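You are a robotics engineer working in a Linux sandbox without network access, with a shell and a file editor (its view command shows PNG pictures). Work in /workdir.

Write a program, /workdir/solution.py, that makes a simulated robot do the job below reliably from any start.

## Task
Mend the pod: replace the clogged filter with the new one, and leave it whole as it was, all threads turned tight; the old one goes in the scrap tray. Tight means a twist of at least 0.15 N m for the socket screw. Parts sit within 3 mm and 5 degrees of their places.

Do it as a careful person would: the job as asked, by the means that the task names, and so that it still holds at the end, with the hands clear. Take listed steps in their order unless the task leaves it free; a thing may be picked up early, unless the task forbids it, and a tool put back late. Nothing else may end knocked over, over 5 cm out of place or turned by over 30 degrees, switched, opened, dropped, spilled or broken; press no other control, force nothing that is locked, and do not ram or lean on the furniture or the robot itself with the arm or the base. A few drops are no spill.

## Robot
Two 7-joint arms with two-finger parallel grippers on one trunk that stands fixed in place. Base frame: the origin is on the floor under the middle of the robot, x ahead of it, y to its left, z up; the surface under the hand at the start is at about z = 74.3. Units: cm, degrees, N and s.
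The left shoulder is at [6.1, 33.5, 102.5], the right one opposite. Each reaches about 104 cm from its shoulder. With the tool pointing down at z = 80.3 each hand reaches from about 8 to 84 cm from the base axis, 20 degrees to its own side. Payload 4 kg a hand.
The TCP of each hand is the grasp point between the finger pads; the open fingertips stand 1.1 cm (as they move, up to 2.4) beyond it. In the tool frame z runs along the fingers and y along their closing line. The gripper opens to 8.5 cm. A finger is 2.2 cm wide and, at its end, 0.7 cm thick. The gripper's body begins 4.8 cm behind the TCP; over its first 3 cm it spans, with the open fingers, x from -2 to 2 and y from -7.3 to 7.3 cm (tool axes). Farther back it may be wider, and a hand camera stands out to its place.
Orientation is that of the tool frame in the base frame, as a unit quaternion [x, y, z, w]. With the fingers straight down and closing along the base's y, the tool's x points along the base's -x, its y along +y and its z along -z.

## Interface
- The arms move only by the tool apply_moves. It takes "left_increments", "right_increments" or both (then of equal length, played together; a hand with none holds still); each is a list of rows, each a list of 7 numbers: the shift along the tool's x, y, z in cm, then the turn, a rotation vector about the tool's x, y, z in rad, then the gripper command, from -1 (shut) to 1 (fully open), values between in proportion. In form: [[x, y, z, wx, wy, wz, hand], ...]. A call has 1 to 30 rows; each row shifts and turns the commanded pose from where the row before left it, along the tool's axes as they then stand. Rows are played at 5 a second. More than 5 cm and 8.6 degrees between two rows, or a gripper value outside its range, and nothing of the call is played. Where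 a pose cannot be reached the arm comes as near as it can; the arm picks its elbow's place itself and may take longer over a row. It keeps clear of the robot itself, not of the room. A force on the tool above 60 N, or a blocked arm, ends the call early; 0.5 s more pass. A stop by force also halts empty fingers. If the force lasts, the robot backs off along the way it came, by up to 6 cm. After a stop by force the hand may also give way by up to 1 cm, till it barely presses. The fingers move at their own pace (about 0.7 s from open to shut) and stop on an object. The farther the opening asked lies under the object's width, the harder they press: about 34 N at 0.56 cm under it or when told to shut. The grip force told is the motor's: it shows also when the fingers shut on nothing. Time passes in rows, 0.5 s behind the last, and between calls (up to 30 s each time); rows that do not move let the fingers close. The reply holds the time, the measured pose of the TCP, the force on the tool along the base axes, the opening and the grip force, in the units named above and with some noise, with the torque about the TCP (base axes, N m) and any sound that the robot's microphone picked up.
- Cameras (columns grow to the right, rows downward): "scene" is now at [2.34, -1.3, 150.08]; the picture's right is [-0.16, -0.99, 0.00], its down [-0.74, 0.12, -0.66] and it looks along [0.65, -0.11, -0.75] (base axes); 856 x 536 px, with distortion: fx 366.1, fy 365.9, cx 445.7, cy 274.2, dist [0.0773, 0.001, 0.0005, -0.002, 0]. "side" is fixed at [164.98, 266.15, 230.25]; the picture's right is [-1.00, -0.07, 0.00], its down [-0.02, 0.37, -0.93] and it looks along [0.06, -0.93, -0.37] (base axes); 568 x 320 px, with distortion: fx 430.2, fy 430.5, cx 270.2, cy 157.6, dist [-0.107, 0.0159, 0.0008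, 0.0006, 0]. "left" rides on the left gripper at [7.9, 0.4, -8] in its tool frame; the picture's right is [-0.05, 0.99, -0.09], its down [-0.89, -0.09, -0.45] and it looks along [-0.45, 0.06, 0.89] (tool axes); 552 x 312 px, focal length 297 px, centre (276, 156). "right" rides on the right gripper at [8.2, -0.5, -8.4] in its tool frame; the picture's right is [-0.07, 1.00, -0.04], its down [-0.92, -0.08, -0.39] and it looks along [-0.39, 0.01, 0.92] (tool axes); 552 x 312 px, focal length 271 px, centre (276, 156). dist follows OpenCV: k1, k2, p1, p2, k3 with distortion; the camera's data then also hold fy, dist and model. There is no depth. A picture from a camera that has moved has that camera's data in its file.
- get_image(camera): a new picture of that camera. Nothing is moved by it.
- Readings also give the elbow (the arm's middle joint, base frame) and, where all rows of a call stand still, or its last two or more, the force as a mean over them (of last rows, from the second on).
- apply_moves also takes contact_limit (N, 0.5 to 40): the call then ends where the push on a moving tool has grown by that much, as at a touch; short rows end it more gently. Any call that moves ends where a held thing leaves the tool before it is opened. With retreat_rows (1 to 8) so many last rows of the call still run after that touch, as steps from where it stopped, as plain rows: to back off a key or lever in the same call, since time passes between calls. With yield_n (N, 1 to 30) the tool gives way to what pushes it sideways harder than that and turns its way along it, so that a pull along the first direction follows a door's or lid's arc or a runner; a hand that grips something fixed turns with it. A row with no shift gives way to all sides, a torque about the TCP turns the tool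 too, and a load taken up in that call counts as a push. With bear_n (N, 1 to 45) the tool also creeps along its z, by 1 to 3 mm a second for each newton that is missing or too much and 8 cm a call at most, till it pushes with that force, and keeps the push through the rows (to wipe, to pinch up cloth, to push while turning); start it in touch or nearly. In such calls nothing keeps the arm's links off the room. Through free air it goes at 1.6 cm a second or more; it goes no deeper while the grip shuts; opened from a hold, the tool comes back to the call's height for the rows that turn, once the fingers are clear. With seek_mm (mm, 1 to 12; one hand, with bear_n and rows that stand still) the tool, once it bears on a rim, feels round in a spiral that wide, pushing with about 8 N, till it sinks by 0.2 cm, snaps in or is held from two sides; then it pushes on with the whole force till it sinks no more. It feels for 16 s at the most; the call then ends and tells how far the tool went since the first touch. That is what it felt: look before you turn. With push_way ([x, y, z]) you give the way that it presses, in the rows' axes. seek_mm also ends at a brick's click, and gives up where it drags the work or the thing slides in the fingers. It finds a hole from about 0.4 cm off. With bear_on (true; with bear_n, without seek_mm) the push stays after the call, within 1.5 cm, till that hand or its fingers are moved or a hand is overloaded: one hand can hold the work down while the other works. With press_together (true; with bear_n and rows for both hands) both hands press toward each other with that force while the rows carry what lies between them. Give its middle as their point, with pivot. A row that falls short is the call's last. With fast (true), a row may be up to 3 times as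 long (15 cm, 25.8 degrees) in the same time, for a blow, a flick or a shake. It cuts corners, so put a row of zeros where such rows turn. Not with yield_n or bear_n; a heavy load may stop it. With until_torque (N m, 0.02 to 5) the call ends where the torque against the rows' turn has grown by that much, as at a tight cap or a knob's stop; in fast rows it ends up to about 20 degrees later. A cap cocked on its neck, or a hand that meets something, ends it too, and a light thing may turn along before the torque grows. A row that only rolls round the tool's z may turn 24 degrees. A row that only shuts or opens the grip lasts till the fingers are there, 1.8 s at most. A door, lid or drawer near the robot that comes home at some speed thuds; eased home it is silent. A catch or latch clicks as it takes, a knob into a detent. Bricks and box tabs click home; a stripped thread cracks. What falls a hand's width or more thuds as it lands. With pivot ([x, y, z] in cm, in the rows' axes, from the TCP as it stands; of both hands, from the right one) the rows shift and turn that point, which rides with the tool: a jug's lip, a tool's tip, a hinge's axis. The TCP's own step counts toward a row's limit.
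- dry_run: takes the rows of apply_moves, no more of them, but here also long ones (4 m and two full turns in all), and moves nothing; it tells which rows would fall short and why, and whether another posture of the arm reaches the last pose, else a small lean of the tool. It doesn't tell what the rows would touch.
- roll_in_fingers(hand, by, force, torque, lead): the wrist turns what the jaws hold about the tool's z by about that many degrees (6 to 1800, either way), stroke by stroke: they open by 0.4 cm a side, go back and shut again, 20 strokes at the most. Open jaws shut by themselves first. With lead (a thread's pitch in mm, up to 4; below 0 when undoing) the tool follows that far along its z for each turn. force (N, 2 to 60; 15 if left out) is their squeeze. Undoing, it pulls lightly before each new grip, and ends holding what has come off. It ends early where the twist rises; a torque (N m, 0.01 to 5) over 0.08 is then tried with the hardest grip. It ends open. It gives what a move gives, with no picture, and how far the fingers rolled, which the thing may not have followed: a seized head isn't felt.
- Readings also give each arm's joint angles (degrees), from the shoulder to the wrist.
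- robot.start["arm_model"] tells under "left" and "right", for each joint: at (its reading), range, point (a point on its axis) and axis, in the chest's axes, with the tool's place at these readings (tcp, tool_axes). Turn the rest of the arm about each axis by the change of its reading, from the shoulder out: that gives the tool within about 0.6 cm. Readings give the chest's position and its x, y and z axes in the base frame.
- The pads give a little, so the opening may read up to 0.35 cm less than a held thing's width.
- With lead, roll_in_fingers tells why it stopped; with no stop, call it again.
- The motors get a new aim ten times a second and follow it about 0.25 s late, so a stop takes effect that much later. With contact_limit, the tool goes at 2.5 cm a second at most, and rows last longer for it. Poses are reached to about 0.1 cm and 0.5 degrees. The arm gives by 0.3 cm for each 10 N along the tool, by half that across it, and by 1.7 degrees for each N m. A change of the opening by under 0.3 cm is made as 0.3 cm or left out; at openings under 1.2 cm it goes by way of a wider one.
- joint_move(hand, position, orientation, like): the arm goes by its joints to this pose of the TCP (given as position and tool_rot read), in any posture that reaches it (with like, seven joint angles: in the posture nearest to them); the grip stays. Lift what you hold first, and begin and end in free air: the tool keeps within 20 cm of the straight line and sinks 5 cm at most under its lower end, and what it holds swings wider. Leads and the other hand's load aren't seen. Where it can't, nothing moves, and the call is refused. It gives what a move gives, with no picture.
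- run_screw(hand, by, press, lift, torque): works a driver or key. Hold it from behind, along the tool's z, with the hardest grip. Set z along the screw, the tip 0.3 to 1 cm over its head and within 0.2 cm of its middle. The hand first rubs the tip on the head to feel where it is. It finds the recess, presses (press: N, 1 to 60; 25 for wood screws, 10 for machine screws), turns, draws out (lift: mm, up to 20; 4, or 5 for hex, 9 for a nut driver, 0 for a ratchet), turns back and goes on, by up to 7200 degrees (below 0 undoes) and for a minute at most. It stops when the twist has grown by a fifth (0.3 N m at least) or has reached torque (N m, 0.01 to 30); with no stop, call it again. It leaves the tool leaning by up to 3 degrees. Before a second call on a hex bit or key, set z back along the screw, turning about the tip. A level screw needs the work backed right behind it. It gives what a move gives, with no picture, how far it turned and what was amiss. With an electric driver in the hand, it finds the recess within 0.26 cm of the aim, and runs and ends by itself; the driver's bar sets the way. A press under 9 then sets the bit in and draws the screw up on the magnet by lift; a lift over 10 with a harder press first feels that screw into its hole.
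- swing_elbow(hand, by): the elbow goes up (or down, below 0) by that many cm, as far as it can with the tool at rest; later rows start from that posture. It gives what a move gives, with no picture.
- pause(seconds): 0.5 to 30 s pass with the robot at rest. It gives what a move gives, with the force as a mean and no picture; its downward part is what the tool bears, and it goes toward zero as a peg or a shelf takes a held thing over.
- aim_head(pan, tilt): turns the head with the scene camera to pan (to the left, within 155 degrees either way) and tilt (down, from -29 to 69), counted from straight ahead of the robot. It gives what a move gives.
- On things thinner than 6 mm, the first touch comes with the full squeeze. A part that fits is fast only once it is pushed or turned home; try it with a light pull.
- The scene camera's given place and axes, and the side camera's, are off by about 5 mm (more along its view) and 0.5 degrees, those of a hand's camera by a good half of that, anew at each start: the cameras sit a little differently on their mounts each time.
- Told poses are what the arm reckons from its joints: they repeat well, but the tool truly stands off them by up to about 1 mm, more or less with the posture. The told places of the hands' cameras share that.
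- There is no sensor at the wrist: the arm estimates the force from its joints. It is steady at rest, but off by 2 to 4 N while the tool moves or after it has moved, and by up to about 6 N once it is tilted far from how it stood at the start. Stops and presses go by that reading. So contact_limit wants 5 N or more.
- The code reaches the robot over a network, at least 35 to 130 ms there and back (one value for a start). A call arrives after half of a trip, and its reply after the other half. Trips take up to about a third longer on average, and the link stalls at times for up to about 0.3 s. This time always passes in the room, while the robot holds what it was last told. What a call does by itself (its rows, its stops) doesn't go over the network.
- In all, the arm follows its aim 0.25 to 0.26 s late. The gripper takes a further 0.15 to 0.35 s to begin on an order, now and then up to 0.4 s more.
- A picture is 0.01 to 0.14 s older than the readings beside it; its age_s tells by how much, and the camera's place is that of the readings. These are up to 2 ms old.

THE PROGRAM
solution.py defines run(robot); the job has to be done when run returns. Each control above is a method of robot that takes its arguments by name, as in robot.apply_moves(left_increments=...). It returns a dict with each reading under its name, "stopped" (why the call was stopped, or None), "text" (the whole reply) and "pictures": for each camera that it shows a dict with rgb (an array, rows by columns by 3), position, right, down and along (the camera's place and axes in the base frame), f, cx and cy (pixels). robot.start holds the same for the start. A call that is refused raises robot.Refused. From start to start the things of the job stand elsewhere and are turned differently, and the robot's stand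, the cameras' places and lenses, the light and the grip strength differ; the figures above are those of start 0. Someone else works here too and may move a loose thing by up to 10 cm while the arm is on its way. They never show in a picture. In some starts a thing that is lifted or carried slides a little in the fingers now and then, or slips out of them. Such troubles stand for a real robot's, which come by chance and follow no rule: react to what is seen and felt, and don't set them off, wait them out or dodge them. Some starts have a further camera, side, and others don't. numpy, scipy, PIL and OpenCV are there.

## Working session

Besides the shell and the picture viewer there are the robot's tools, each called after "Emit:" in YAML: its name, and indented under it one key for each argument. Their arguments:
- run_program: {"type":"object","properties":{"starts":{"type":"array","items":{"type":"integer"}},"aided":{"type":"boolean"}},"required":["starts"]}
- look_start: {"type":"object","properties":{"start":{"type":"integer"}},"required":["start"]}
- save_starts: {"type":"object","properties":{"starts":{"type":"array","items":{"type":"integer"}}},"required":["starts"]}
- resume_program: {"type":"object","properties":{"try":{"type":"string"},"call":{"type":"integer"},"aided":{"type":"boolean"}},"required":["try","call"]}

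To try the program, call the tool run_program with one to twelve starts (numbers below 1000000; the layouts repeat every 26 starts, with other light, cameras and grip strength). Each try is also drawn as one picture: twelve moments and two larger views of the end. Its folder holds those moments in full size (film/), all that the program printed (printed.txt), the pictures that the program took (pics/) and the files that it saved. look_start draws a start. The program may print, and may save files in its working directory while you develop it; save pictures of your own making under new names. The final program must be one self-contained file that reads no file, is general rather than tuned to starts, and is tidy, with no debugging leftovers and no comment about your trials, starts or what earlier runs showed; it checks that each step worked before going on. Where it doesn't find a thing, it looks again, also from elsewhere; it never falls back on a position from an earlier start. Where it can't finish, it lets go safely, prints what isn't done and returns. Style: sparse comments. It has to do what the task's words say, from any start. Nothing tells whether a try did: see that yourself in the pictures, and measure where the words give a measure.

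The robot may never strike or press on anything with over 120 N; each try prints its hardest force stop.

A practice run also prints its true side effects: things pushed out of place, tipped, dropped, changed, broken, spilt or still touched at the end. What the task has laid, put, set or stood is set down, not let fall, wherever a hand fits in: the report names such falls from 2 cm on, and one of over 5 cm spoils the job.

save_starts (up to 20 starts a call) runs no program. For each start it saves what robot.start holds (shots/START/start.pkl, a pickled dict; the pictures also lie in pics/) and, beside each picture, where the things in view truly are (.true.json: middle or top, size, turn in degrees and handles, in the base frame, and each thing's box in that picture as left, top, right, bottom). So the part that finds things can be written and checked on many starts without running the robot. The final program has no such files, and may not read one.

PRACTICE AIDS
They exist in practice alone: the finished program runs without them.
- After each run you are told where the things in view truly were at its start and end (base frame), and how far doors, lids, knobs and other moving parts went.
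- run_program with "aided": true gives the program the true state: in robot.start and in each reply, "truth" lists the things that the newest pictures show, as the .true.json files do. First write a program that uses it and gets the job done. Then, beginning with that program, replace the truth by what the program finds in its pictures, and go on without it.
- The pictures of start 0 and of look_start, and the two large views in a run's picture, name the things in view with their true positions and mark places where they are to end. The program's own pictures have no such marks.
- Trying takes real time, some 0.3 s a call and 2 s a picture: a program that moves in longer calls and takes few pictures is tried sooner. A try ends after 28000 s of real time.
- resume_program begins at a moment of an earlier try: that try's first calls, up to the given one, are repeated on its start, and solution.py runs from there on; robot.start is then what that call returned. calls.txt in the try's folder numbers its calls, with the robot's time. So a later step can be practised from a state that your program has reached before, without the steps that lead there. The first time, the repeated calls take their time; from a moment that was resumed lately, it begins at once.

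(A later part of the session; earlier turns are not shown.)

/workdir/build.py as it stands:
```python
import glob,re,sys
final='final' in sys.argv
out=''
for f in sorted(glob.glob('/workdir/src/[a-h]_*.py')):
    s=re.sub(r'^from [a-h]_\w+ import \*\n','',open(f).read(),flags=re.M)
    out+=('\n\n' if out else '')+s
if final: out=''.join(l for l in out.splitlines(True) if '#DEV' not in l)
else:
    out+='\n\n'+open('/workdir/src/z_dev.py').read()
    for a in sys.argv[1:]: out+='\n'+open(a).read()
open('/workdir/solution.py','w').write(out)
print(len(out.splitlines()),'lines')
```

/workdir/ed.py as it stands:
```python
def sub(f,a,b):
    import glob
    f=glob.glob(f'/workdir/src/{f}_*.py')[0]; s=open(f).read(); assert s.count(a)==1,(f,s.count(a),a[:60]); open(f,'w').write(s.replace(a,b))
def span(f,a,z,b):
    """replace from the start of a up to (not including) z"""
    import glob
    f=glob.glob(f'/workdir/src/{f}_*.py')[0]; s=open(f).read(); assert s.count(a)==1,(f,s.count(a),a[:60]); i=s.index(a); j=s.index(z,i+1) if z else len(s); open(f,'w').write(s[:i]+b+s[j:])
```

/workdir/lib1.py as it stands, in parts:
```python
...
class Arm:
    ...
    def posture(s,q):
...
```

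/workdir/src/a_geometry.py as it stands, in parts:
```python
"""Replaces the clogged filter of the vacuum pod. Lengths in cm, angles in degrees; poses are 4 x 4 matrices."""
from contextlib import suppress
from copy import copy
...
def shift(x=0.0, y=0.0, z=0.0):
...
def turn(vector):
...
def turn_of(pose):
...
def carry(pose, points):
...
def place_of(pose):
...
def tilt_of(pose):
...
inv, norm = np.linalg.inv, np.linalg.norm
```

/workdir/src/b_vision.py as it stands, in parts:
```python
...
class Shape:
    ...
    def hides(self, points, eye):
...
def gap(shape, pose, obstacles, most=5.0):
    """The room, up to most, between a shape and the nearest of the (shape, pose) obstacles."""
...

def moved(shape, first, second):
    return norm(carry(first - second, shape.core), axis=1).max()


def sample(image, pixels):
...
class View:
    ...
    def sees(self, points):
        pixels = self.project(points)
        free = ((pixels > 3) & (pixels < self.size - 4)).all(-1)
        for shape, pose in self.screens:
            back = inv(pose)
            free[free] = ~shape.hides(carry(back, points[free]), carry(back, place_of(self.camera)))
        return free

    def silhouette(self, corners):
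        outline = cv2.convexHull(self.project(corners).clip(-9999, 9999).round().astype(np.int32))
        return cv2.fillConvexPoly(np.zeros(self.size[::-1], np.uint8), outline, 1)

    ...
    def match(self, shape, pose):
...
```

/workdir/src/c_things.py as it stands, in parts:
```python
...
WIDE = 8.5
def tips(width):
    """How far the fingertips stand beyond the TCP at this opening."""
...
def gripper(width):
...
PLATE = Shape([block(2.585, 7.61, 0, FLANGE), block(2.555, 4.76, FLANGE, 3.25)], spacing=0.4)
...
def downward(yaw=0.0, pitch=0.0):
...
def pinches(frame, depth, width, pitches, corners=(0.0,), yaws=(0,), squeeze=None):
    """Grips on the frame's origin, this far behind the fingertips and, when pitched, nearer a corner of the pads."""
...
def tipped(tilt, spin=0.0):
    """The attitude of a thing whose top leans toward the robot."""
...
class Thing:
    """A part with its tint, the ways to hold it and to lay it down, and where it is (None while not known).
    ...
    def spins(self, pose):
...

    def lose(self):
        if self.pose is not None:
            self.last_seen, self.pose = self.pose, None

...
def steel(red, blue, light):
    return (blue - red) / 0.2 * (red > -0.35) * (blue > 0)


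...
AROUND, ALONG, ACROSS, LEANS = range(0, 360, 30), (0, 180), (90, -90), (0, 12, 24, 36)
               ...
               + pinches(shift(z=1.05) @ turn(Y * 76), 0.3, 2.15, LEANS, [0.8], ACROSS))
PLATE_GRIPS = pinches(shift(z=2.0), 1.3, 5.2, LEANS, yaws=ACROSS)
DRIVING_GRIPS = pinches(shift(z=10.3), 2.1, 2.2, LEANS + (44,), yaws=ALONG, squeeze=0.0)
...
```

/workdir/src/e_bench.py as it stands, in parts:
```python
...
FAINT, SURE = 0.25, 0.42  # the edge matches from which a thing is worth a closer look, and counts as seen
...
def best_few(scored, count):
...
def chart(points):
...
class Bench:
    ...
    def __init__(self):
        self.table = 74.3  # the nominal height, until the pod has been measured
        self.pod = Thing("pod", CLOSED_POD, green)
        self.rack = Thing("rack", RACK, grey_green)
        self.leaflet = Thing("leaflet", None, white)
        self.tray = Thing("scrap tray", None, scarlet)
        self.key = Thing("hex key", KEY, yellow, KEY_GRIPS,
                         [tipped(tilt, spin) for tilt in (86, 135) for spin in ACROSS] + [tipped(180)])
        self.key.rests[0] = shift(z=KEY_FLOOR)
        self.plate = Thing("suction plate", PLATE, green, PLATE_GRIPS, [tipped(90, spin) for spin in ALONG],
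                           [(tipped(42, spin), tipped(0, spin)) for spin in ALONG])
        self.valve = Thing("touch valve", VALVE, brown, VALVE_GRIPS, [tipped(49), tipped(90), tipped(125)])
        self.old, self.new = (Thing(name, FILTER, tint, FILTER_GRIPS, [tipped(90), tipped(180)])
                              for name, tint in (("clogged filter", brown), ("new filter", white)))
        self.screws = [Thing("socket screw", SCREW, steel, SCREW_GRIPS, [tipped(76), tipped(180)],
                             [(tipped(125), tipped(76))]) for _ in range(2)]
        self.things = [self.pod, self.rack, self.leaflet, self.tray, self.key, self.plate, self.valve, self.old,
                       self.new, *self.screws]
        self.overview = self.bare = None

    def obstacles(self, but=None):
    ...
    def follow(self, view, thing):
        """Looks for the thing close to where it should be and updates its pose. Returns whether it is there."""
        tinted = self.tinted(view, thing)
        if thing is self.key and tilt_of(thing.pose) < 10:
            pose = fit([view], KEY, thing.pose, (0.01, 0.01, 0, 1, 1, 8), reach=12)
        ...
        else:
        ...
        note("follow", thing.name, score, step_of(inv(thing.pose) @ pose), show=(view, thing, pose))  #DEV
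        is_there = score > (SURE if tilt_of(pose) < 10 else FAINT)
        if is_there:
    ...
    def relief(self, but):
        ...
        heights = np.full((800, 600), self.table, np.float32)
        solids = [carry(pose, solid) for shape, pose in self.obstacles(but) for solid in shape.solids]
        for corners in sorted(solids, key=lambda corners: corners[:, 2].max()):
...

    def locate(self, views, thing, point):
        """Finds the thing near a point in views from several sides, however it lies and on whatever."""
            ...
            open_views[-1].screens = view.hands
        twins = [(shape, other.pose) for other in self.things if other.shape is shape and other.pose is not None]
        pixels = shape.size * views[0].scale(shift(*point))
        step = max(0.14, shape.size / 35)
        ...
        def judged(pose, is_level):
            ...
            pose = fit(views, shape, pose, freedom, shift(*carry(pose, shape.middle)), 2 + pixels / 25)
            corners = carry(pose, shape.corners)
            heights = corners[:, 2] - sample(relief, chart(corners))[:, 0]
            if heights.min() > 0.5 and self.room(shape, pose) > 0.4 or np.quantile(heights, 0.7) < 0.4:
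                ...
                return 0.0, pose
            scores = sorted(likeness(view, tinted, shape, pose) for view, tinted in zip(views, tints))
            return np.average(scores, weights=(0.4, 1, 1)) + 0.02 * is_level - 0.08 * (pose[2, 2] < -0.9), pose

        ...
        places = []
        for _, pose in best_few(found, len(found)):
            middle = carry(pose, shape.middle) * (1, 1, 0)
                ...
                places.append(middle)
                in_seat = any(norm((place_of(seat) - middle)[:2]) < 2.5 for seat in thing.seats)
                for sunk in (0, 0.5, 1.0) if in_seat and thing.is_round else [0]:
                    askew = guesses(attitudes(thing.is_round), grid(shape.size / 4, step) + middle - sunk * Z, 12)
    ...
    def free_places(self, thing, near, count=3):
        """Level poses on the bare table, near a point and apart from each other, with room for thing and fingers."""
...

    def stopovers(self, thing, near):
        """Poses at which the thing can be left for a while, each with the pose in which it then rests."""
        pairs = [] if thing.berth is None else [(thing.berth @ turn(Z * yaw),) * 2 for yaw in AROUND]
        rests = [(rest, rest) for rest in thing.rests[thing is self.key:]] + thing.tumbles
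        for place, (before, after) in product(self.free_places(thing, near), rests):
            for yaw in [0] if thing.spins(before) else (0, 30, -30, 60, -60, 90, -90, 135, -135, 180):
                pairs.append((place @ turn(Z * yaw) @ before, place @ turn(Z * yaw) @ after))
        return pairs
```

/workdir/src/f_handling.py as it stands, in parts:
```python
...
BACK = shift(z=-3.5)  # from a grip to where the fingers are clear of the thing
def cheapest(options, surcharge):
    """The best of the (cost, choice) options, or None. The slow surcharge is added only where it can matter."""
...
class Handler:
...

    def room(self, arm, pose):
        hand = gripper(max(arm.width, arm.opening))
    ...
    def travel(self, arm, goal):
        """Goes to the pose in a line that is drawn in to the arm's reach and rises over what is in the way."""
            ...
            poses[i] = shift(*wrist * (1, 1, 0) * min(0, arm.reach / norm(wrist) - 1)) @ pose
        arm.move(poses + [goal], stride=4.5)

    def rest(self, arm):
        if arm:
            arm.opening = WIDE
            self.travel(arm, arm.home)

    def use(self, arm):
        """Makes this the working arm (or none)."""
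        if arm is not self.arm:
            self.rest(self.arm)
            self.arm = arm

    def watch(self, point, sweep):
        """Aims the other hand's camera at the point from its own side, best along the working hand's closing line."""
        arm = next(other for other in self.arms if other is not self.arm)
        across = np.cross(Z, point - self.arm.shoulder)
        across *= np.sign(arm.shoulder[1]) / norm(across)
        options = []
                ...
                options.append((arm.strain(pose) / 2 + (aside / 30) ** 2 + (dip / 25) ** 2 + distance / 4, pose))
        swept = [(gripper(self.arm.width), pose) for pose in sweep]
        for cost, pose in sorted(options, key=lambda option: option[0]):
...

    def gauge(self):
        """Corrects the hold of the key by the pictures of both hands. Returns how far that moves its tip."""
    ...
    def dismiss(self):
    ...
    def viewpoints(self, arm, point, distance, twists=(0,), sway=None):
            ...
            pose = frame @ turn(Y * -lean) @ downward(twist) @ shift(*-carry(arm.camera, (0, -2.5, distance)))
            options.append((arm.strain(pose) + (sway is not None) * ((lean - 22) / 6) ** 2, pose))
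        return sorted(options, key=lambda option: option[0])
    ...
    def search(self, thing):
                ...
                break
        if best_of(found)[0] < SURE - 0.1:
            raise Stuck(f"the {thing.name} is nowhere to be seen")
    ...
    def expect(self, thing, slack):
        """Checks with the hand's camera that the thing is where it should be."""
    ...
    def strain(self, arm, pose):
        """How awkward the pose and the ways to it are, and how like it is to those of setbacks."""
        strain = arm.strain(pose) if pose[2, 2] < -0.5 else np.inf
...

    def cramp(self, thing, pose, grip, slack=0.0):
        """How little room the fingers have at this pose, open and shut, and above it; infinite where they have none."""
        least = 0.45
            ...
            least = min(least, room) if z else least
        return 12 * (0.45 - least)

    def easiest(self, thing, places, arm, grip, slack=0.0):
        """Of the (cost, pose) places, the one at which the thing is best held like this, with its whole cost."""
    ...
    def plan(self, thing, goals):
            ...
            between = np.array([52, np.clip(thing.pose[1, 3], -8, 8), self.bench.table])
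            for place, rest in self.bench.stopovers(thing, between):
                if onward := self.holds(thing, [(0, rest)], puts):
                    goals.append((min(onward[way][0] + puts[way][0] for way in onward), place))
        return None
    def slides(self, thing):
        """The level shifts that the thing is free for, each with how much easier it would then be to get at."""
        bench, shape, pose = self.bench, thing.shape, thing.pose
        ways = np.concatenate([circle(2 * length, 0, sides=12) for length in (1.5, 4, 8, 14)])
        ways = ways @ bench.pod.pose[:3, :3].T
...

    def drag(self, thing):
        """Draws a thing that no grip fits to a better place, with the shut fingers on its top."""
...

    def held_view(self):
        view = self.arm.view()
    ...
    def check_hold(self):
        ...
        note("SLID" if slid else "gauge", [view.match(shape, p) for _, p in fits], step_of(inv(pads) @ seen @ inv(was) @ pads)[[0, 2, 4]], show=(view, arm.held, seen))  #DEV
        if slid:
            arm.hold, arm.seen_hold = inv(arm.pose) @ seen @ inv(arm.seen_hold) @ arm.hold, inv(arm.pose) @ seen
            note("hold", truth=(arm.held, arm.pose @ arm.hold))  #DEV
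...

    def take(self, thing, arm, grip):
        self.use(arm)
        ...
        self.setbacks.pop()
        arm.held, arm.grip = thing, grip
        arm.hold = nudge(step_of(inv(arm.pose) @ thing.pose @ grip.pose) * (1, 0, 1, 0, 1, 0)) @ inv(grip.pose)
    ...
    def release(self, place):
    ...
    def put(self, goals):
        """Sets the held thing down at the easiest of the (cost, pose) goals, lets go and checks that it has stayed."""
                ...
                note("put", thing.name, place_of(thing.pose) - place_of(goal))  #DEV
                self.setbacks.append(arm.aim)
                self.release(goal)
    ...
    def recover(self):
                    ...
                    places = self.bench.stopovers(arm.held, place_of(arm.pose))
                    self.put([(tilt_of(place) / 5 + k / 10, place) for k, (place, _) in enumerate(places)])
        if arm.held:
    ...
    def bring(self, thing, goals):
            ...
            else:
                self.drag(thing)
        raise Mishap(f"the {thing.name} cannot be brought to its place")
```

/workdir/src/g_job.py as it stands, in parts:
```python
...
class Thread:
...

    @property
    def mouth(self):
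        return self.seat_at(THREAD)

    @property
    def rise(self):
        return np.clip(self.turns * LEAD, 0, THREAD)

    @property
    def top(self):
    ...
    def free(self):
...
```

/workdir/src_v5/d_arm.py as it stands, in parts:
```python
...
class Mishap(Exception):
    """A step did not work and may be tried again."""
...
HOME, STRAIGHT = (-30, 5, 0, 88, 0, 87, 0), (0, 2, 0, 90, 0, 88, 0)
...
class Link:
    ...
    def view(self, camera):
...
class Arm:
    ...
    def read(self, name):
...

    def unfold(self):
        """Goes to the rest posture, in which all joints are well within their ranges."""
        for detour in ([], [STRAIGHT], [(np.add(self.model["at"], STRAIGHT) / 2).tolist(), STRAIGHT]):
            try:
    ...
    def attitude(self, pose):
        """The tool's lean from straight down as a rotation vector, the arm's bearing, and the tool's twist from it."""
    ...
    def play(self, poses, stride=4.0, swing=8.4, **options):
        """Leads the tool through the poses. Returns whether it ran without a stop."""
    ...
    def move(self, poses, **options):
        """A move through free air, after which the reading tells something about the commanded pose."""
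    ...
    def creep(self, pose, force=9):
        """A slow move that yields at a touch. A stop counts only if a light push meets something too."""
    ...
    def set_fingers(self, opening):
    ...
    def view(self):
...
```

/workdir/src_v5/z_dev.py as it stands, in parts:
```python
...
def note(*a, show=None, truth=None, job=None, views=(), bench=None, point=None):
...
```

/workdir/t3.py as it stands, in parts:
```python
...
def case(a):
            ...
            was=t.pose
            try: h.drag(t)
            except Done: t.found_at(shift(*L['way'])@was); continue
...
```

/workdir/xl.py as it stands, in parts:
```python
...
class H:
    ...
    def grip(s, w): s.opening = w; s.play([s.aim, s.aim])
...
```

View /workdir/pics/a.png

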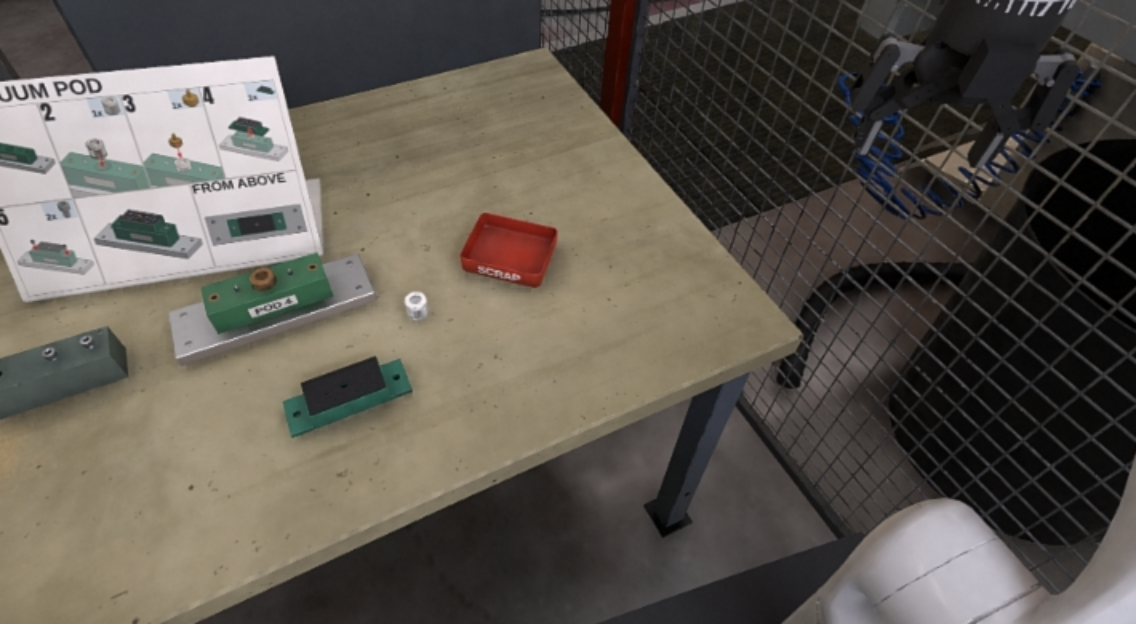

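```bash
cd /workdir && echo follow screw $(grep -h " follow socket" runs/036_*/log.txt | awk '{print $6}' | sort -n | head -24 | tr '\n' ' '); echo held $(grep -hE " (gauge|SLID) " runs/036_*/log.txt | sed -E 's/.*(gauge|SLID) \[([^]]*)\].*/\2/' | awk 'NF==6{m=0;for(i=1;i<=6;i++)if($i>m)m=$i; print m}' | sort -n | head -14 | tr '\n' ' '); cat > e10.py <<'EOF'
from ed import *
sub('d','''    def unfold(self):
        """Goes to the rest posture, in which all joints are well within their ranges."""
''','''    @property
    def drift(self):
        """How far the joints that roll the arm's links are from the rest posture."""
        return abs(np.subtract(self.read("joint angles"), HOME)[:5:2]).max()

    def unfold(self):
        """Rises and goes to the rest posture, in which all joints are well within their ranges."""
        self.play([shift(z=self.home[2, 3] - self.aim[2, 3]) @ self.aim])
''')
span('f','    def rest(self','    def watch','''    def rest(self, arm):
        if arm:
            arm.opening = WIDE
            with suppress(Mishap):
                self.travel(arm, arm.home)
                if arm.drift < 65:
                    return
            arm.unfold()

    def use(self, arm):
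        """Makes this the working arm (or none)."""
        if arm is not self.arm or arm and arm.drift > 125:
            self.rest(self.arm)
            self.arm = arm

''')
span('f','        swept = [(gripper','    def gauge','''        swept, tried = [(gripper(self.arm.width), pose) for pose in sweep], []
        for cost, pose in sorted(options, key=lambda option: option[0]):
            if cost == np.inf or any(norm(turn_of(inv(pose) @ other)) < 45 for other in tried):
                continue
            if self.room(arm, pose) > 3 and gap(gripper(WIDE), pose, swept) > 3:
                note("watch", cost, arm.attitude(pose), (pose @ arm.camera)[:3, 2], self.arm.aim[:3, 1])  #DEV
                self.watcher = arm
                with suppress(Mishap):
                    return self.travel(arm, pose)
                self.dismiss()
                tried.append(pose)
        raise Mishap("there is no place to watch from")

''')
sub('f','        arm.move(poses + [goal], stride=4.5)\n','''        with self.attempt(goal):
            arm.move(poses + [goal], stride=2.5 if arm.held else 4.5)
''')
sub('f','    def room(self, arm, pose):','''    @contextmanager
    def attempt(self, pose):
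        """Notes the pose as a setback unless the block runs to its end."""
        self.setbacks.append(pose)
        yield
        self.setbacks = [other for other in self.setbacks if other is not pose]

    def doubt(self, pose):
        return sum(3 * np.exp(-norm((pose - other) * (2, 2, 2, 0.2)) ** 2) for other in self.setbacks)

    def room(self, arm, pose):''')
sub('a','import suppress','import contextmanager, suppress')
span('f','        """How awkward the pose and the ways','    def cramp','''        """How awkward the pose and the ways to it are."""
        strain = arm.strain(pose) if pose[2, 2] < -0.5 else np.inf
        if strain < np.inf:
            return (strain + arm.strain(shift(z=2.5) @ pose) + arm.strain(pose @ BACK)) / 3 + self.doubt(pose)
        return strain

''')
sub('f','options.append((arm.strain(pose) + (sway','options.append((arm.strain(pose) + self.doubt(pose) + (sway')
sub('f','        return 12 * (0.45 - least)\n','''        point, eye = carry(pose, [(tips(grip.width) - 0.5) * Z, place_of(self.arms[0].camera)])
        return 12 * (0.45 - least) + 8 * hidden(np.array([point]), eye, self.bench.obstacles(but=thing))[0]
''')
sub('f','"""How little room the fingers have at this pose, open and shut, and above it; infinite where they have none."""','"""How little room and sight the hand has at this pose and above it; infinite where it has no room."""')
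sub('b','def moved(','''def hidden(points, eye, obstacles):
    behind = np.zeros(len(points), bool)
    for shape, pose in obstacles:
        back = inv(pose)
        behind[~behind] = shape.hides(carry(back, points[~behind]), carry(back, eye))
    return behind


def moved(''')
span('b','        for shape, pose in self.screens:\n            back','    def silhouette','''        free[free] = ~hidden(points[free], place_of(self.camera), self.screens)
        return free

''')
span('f','    def take(self','        arm.held, arm.grip = thing, grip','''    def grasp(self, thing, arm, grip):
        self.use(arm)
        arm.opening = grip.opening
        self.travel(arm, thing.pose @ grip.pose @ BACK)
        self.expect(thing, 1.5)
        arm.move([thing.pose @ grip.pose @ BACK @ shift(z=0.8)])
        arm.creep(thing.pose @ grip.pose)
        self.expect(thing, 0.5)
        arm.move([thing.pose @ grip.pose])
        arm.set_fingers(grip.squeeze)
        if abs(arm.width - grip.width) > 0.35 or arm.read("gripper_force") < 8:
            arm.set_fingers(grip.opening)
            thing.lose()
            raise Mishap(f"the fingers did not close on the {thing.name}")

    def take(self, thing, arm, grip):
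        with self.attempt(thing.pose @ grip.pose):
            self.grasp(thing, arm, grip)
''')
span('f','                self.setbacks.append(arm.aim)','            else:\n                pecks','''                with self.attempt(arm.aim):
                    self.release(goal)
                    self.dismiss()
                    return self.expect(thing, 0.4) if tilt_of(goal) < 10 else thing.lose()
''')
span('f','    def drag(self','    def held_view','''    def touches(self, thing, way):
        """Costs, starts and ends of strokes of the shut fingers that shift the thing: from behind, or on its top."""
        corners, middle = carry(thing.pose, thing.shape.corners), carry(thing.pose, thing.shape.middle)
        inner = corners[norm((corners - middle)[:, :2], axis=1) < 1.5 + thing.shape.size / 4]
        strokes = [(4, inner[inner[:, 2] > inner[:, 2].max() - 0.1].mean(0) - 0.55 * Z, way)]
        if way.any():
            back = way * (((corners - middle) @ way).min() / norm(way) - 2) / norm(way)
            strokes.append((0, np.r_[(middle + back)[:2], corners[:, 2].min() + 0.45], way - 0.3 * back))
        for (cost, point, change), yaw, pitch in product(strokes, AROUND, range(-36, 37, 12)):
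            start = shift(*point) @ downward(yaw, pitch) @ shift(x=pitch / 40, z=-tips(0.0))
            yield cost, start, shift(*change) @ start

    def shove(self, thing):
        """Shifts a thing that no grip fits to a better place."""
        options = [(cost + self.strain(arm, start) + self.strain(arm, end) - gain, (arm, start, end))
                   for gain, way in self.slides(thing) for cost, start, end in self.touches(thing, way)
                   for arm in self.arms]
        thing.lose()

        def blocked(stroke):
            return np.inf if any(self.bench.room(gripper(0.0), pose) < 0.1 for pose in np.linspace(*stroke[1:], 6)) else 0

        best = cheapest(options, blocked)
        if best is None:
            raise Mishap(f"no hand gets at the {thing.name}")
        arm, start, end = best[1]
        way = place_of(end - start); note("drag", thing.name, way, start[2, 3] - self.bench.table, arm.side, arm.attitude(start))  #DEV
        self.setbacks.append(start)
        self.use(arm)
        arm.opening = 0.0
        self.travel(arm, shift(z=3 + thing.shape.size / 4) @ start)
        arm.creep(shift(z=1) @ start)
        arm.play([start, end], stride=0.4)
        arm.move([arm.aim @ BACK @ BACK], stride=1.5)
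        thing.last_seen = end @ inv(start) @ thing.last_seen

''')
sub('f','self.drag(thing)','self.shove(thing)')
sub('f','for length in (1.5, 4, 8, 14)','for length in (2, 4.5, 8, 14)')
span('c','PLATE_GRIPS = pinches',None,'''PLATE_GRIPS = (pinches(shift(z=2.0), 1.3, 5.2, LEANS, yaws=ACROSS)
               + pinches(shift(z=1.2) @ turn(X * 180), 1.3, 5.2, LEANS, yaws=ACROSS))
DRIVING_GRIPS = pinches(shift(z=10.3), 2.1, 2.2, LEANS + (44,), yaws=ALONG, squeeze=0.0)
KEY_GRIPS = (DRIVING_GRIPS + pinches(shift(z=10.3), 0.3, 7.6, range(11, 140, 15), yaws=ACROSS, squeeze=0.0)
             + pinches(shift(z=5.5), 0.6, 0.62, range(120, 181, 15), yaws=ALONG + ACROSS, squeeze=0.0))
for way in (-1, 1):
    PLATE_GRIPS += pinches(shift(2.4 * way, 0, 1.63) @ turn(Y * 90 * way), 1.3, 3.25, LEANS, yaws=ACROSS)
    PLATE_GRIPS += pinches(shift(0, 4.1 * way, 1.0) @ turn(X * -124 * way), 1.0, 5.2, [0], yaws=ACROSS, squeeze=0.0)
    for end in (-2.2, 2.2):
        KEY_GRIPS += pinches(shift(end, 0, 10.3) @ turn(X * 90 * way), 0.5, 2.2, LEANS, [0.3], ALONG, squeeze=0.0)
''')
span('e','        self.plate = Thing','        self.valve','''        self.plate = Thing("suction plate", PLATE, green, PLATE_GRIPS,
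                           [tipped(90, spin) for spin in ALONG] + [tipped(180)],
                           [(tipped(42 if spin in ALONG else 67, spin), tipped(0, spin)) for spin in ALONG + ACROSS])
''')
sub('e','        solids = [carry(pose, solid) for shape, pose in self.obstacles(but) for solid in shape.solids]','''        solids = [carry(pose, solid) for shape, pose in self.obstacles(but) if shape is not self.leaflet.shape
                  for solid in shape.solids]''')
span('e','            corners = carry(pose, shape.corners)\n            heights','            scores = sorted','''            if not self.admits(thing, pose, relief):
                return 0.0, pose
''')
sub('e','        twins = [(shape, other.pose) for other in self.things if other.shape is shape and other.pose is not None]\n','')
sub('e','    def locate(','''    def admits(self, thing, pose, relief):
        """Whether the lost thing could be there: borne by something, not buried, and not where its twin is."""
        shape, corners = thing.shape, carry(pose, thing.shape.corners)
        heights, room = corners[:, 2] - sample(relief, chart(corners))[:, 0], self.room(shape, pose)
        twins = [(shape, other.pose) for other in self.things if other.shape is shape and other.pose is not None]
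        return ((heights.min() < 0.5 or room < 0.4) and np.quantile(heights, 0.7) > 0.4
                and (room > -0.7 or thing.near_seat(carry(pose, shape.middle))) and gap(shape, pose, twins) > -0.2)

    def locate(''')
sub('e','''                in_seat = any(norm((place_of(seat) - middle)[:2]) < 2.5 for seat in thing.seats)
''','')
sub('e','if in_seat and thing.is_round','if thing.is_round and thing.near_seat(middle)')
sub('c','    def lose(self)','''    def near_seat(self, point):
        return any(norm((place_of(seat) - point)[:2]) < 2.5 for seat in self.seats)

    def lose(self)''')
sub('e','0.02 * is_level','0.04 * is_level')
sub('f','< SURE - 0.1:','< SURE - 0.05:')
EOF
python3 e10.py; sed -i 's/h.drag(t)/h.shove(t)/' t3.py; export OMP_NUM_THREADS=1; python3 lv.py 36:62 13 22 re=1; timeout 200 python3 t3.py plate 60 > t3_plate.txt; grep -E "t180 g" t3_plate.txt | head -4; timeout 250 python3 t3.py key 50 > t3_key.txt;  grep -E "t180 g" t3_key.txt | head -3; grep -E "NONE|LOOP" t3_plate.txt t3_key.txt; cat t3_plate.txt t3_key.txt | wc -l
```

```text
follow screw 0.00 0.18 0.20 0.20 0.21 0.21 0.28 0.30 0.33 0.34 0.40 0.42 0.44 0.47 0.48 0.49 0.49 0.52 0.54 0.55 0.55 0.55 0.55 0.57
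held 0.35 0.38 0.41 0.45 0.47 0.48 0.48 0.49 0.50 0.50 0.52 0.52 0.54 0.54
36:62 13 ok [0.   0.04 0.35 0.67] err 0.21 tilt 82/82 41s
36:62 22 NO [-0.08 -0.04  0.    0.04] err 22.69 tilt 1/82 35s
2 71,26 [-13   7] y-16 t180 g4.3: r56>57:t67 l0>0:t0 2s
13 64,23 [10  4] y-179 t180 g0.6: drag5 drag17 l0>0:t180 l56>57:t67 l0>0:t0 15s
20 64,23 [-12 -14] y175 t180 g4.5: l56>57:t67 l0>0:t0 3s
23 70,-3 [ 7 16] y-175 t180 g0.7: drag4 drag5 drag5 drag5 drag5 drag5 drag5 drag5 LOOP 4s
5 72,10 [11 17] y-96 t180 g0.7: l15>30:t135 l19>30:t86 l45>41:t0 10s
9 72,3 [-7 15] y100 t180 g1.0: l15>30:t135 l34>15:t86 l45>41:t0 10s
10 72,10 [-9 27] y-126 t180 g2.8: l15>30:t135 l19>30:t86 l45>41:t0 10s
t3_plate.txt:23 70,-3 [ 7 16] y-175 t180 g0.7: drag4 drag5 drag5 drag5 drag5 drag5 drag5 drag5 LOOP 4s
t3_plate.txt:48 71,-9 [8 3] y10 t180 g0.1: drag5 drag5 drag5 drag5 drag5 drag5 drag5 drag5 LOOP 4s
110
```

```bash
cd /workdir && cat > e11.py <<'EOF'
from ed import *
sub('e','for _, pose in best_few(found, len(found)):','for _, pose in best_few((pair for pair in found if pair[0] > FAINT), 10) + rough:')
EOF
python3 e11.py; grep " follow socket" runs/036_*/log.txt | sed -E 's/runs.036_start([0-9]+).log.txt:/\1 /' | awk '$7<0.58' | sed -E 's/ [0-9]+ [0-9.]+ follow socket screw / /; s/ \[[^]]*\] (ERR|at)/ \1/; s/yaw [^ ]+ tilt//; s/0\././g'
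```

```text
27 .33 ERR [.00 -.11 -.00]  3.6/0 #92
27 .57 ERR [-.02 .06 -.03]  4.6/0 #105
30 .00 ERR [-.06 .08 -.02]  .0/0 #125
30 .42 ERR [-.30 -11.45 6.58]  .0/76 #132
30 .20 ERR [-.05 .60 .38]  .0/89 #137
30 .55 ERR [-.04 .08 -.03]  89.6/89 #166
30 .49 ERR [-.02 .05 -.03]  89.6/89 #167
30 .55 ERR [-.13 .06 -.02]  .0/0 #169
30 .47 ERR [-.06 .11 -.02]  .0/0 #170
30 .34 ERR [-.25 -.12 .48]  .0/75 #174
30 .54 ERR [.06 .12 -.02]  .0/0 #180
32 .55 ERR [-.01 -.02 -.04]  76.0/75 #97
32 .18 ERR [.02 -.05 -.04]  76.0/75 #98
32 .28 ERR [.04 -.06 -.04]  76.0/75 #101
33 .49 ERR [.04 .08 -.03]  91.2/89 #115
33 .52 ERR [.03 .05 -.03]  91.2/89 #116
33 .55 ERR [.04 -.02 -.05]  76.0/76 #135
33 .30 ERR [.08 -.05 -.05]  76.0/76 #136
33 .57 ERR [.07 .08 -.08]  .0/0 #140
34 .20 ERR [.07 -.04 -.11]  .0/0 #143
39 .48 ERR [-.01 -.06 -.05]  76.0/76 #49
39 .40 ERR [-.02 -.05 -.05]  76.0/76 #50
39 .44 ERR [-.01 -.02 -.05]  76.0/76 #54
39 .57 ERR [.02 -.00 .03]  22.5/23 #103
39 .21 ERR [-.05 -.09 -.09]  .0/0 #106
40 .21 ERR [.00 -.06 .00]  .0/0 #97
```

```bash
cd /workdir && python3 sv.py 36:27 92 36:30 137 170 174 36:32 98 36:34 143 36:39 106 36:40 97 s=2 crop=300x230 c=4
```

```text
(no output)
```

View /workdir/pics/a.png

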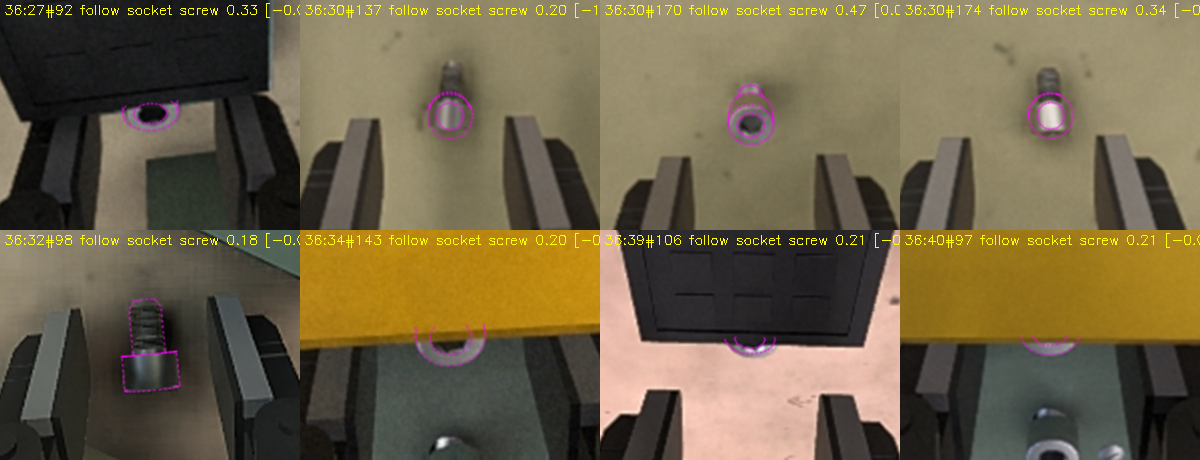

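```bash
cd /workdir && cat > e12.py <<'EOF'
from ed import *
span('f','        point, eye = carry(pose','    def easiest','''        points = carry(pose, [(x, 0, tips(grip.width) - 0.6) for x in (0, 0.8)])
        eyes = [place_of(tool @ self.arms[0].camera) for tool in (pose, pose @ BACK)]
        return 12 * (0.45 - least) + 2 * np.sum([hidden(points, eye, self.bench.obstacles(but=thing)) for eye in eyes])

''')
sub('c','(red > -0.35) * (blue > 0)','(red > -0.22) * (blue > 0)')
sub('e','(SURE if tilt_of(pose) < 10 else FAINT)','(SURE if tilt_of(pose) < 10 else FAINT / 2)')
span('e','    def stopovers',None,'''    def stopovers(self, thing, near):
        """Costs and poses at which the thing can be left for a while, each with the pose in which it then rests."""
        berths = [] if thing.berth is None else [thing.berth @ turn(Z * yaw) for yaw in AROUND]
        yield from ((0, berth, berth) for berth in berths)
        rests = [(3, rest, rest) for rest in thing.rests[thing is self.key:]] + [(5, *pair) for pair in thing.tumbles]
        for place, (cost, before, after) in product(self.free_places(thing, near), rests):
            for yaw in [0] if thing.spins(before) else (0, 30, -30, 60, -60, 90, -90, 135, -135, 180):
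                yield cost, place @ turn(Z * yaw) @ before, place @ turn(Z * yaw) @ after
''')
sub('f','for place, rest in self.bench.stopovers(thing, between):','for cost, place, rest in self.bench.stopovers(thing, between):')
sub('f','goals.append((min(onward','goals.append((cost + min(onward')
sub('f','self.put([(tilt_of(place) / 5 + k / 10, place) for k, (place, _) in enumerate(places)])','self.put([(cost + tilt_of(place) / 5 + k / 20, place) for k, (cost, place, _) in enumerate(places)])')
sub('f','''        if slid:
            arm.hold,''','''        if slid and view.match(shape, seen) < SURE:
            raise Mishap(f"the {arm.held.name} does not show in the fingers")
        if slid:
            arm.hold,''')
EOF
python3 e12.py; export OMP_NUM_THREADS=1; timeout 250 python3 t3.py nom | sed 's/:t0//g; s/\.//g; s/\[[^]]*\]//g' | head -7; python3 build.py inject.py; cp -r src src_v6
```

```text
(699, -27, -10): l8>8 l30>30 r12>12 l12>12 l12>12 l12>12 l12>12 r12>12 l8>8 l30>30 9
(706, -92, -8): r24>24 r8>8 T r0>0 r0>0 r0>0 r0>0 r0>0 r0>0 r24>24 r8>8 9
(715, -12, -12): r24>24 r8>8 T r0>0 r0>0 r12>12 r12>12 r0>0 r0>0 r24>24 r8>8 8
(72, 3, 0): l8>8 l24>24 l12>12 l12>12 l12>12 l12>12 l12>12 l12>12 l8>8 l24>24 8
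(71, 137, 10): l0>0 l8>8 l0>0 l0>0 l0>0 l0>0 l0>0 l0>0 l0>0 l8>8 8
(68, 164, 147): l0>0 l0>0 l0>0 l0>0 l0>0 l0>0 l0>0 l0>0 l0>0 l0>0 9
(72, 10, 15): l0>0 l16>16 l12>12 l12>12 l0>0 l0>0 l12>12 l12>12 l0>0 l16>16 8
1940 lines
```

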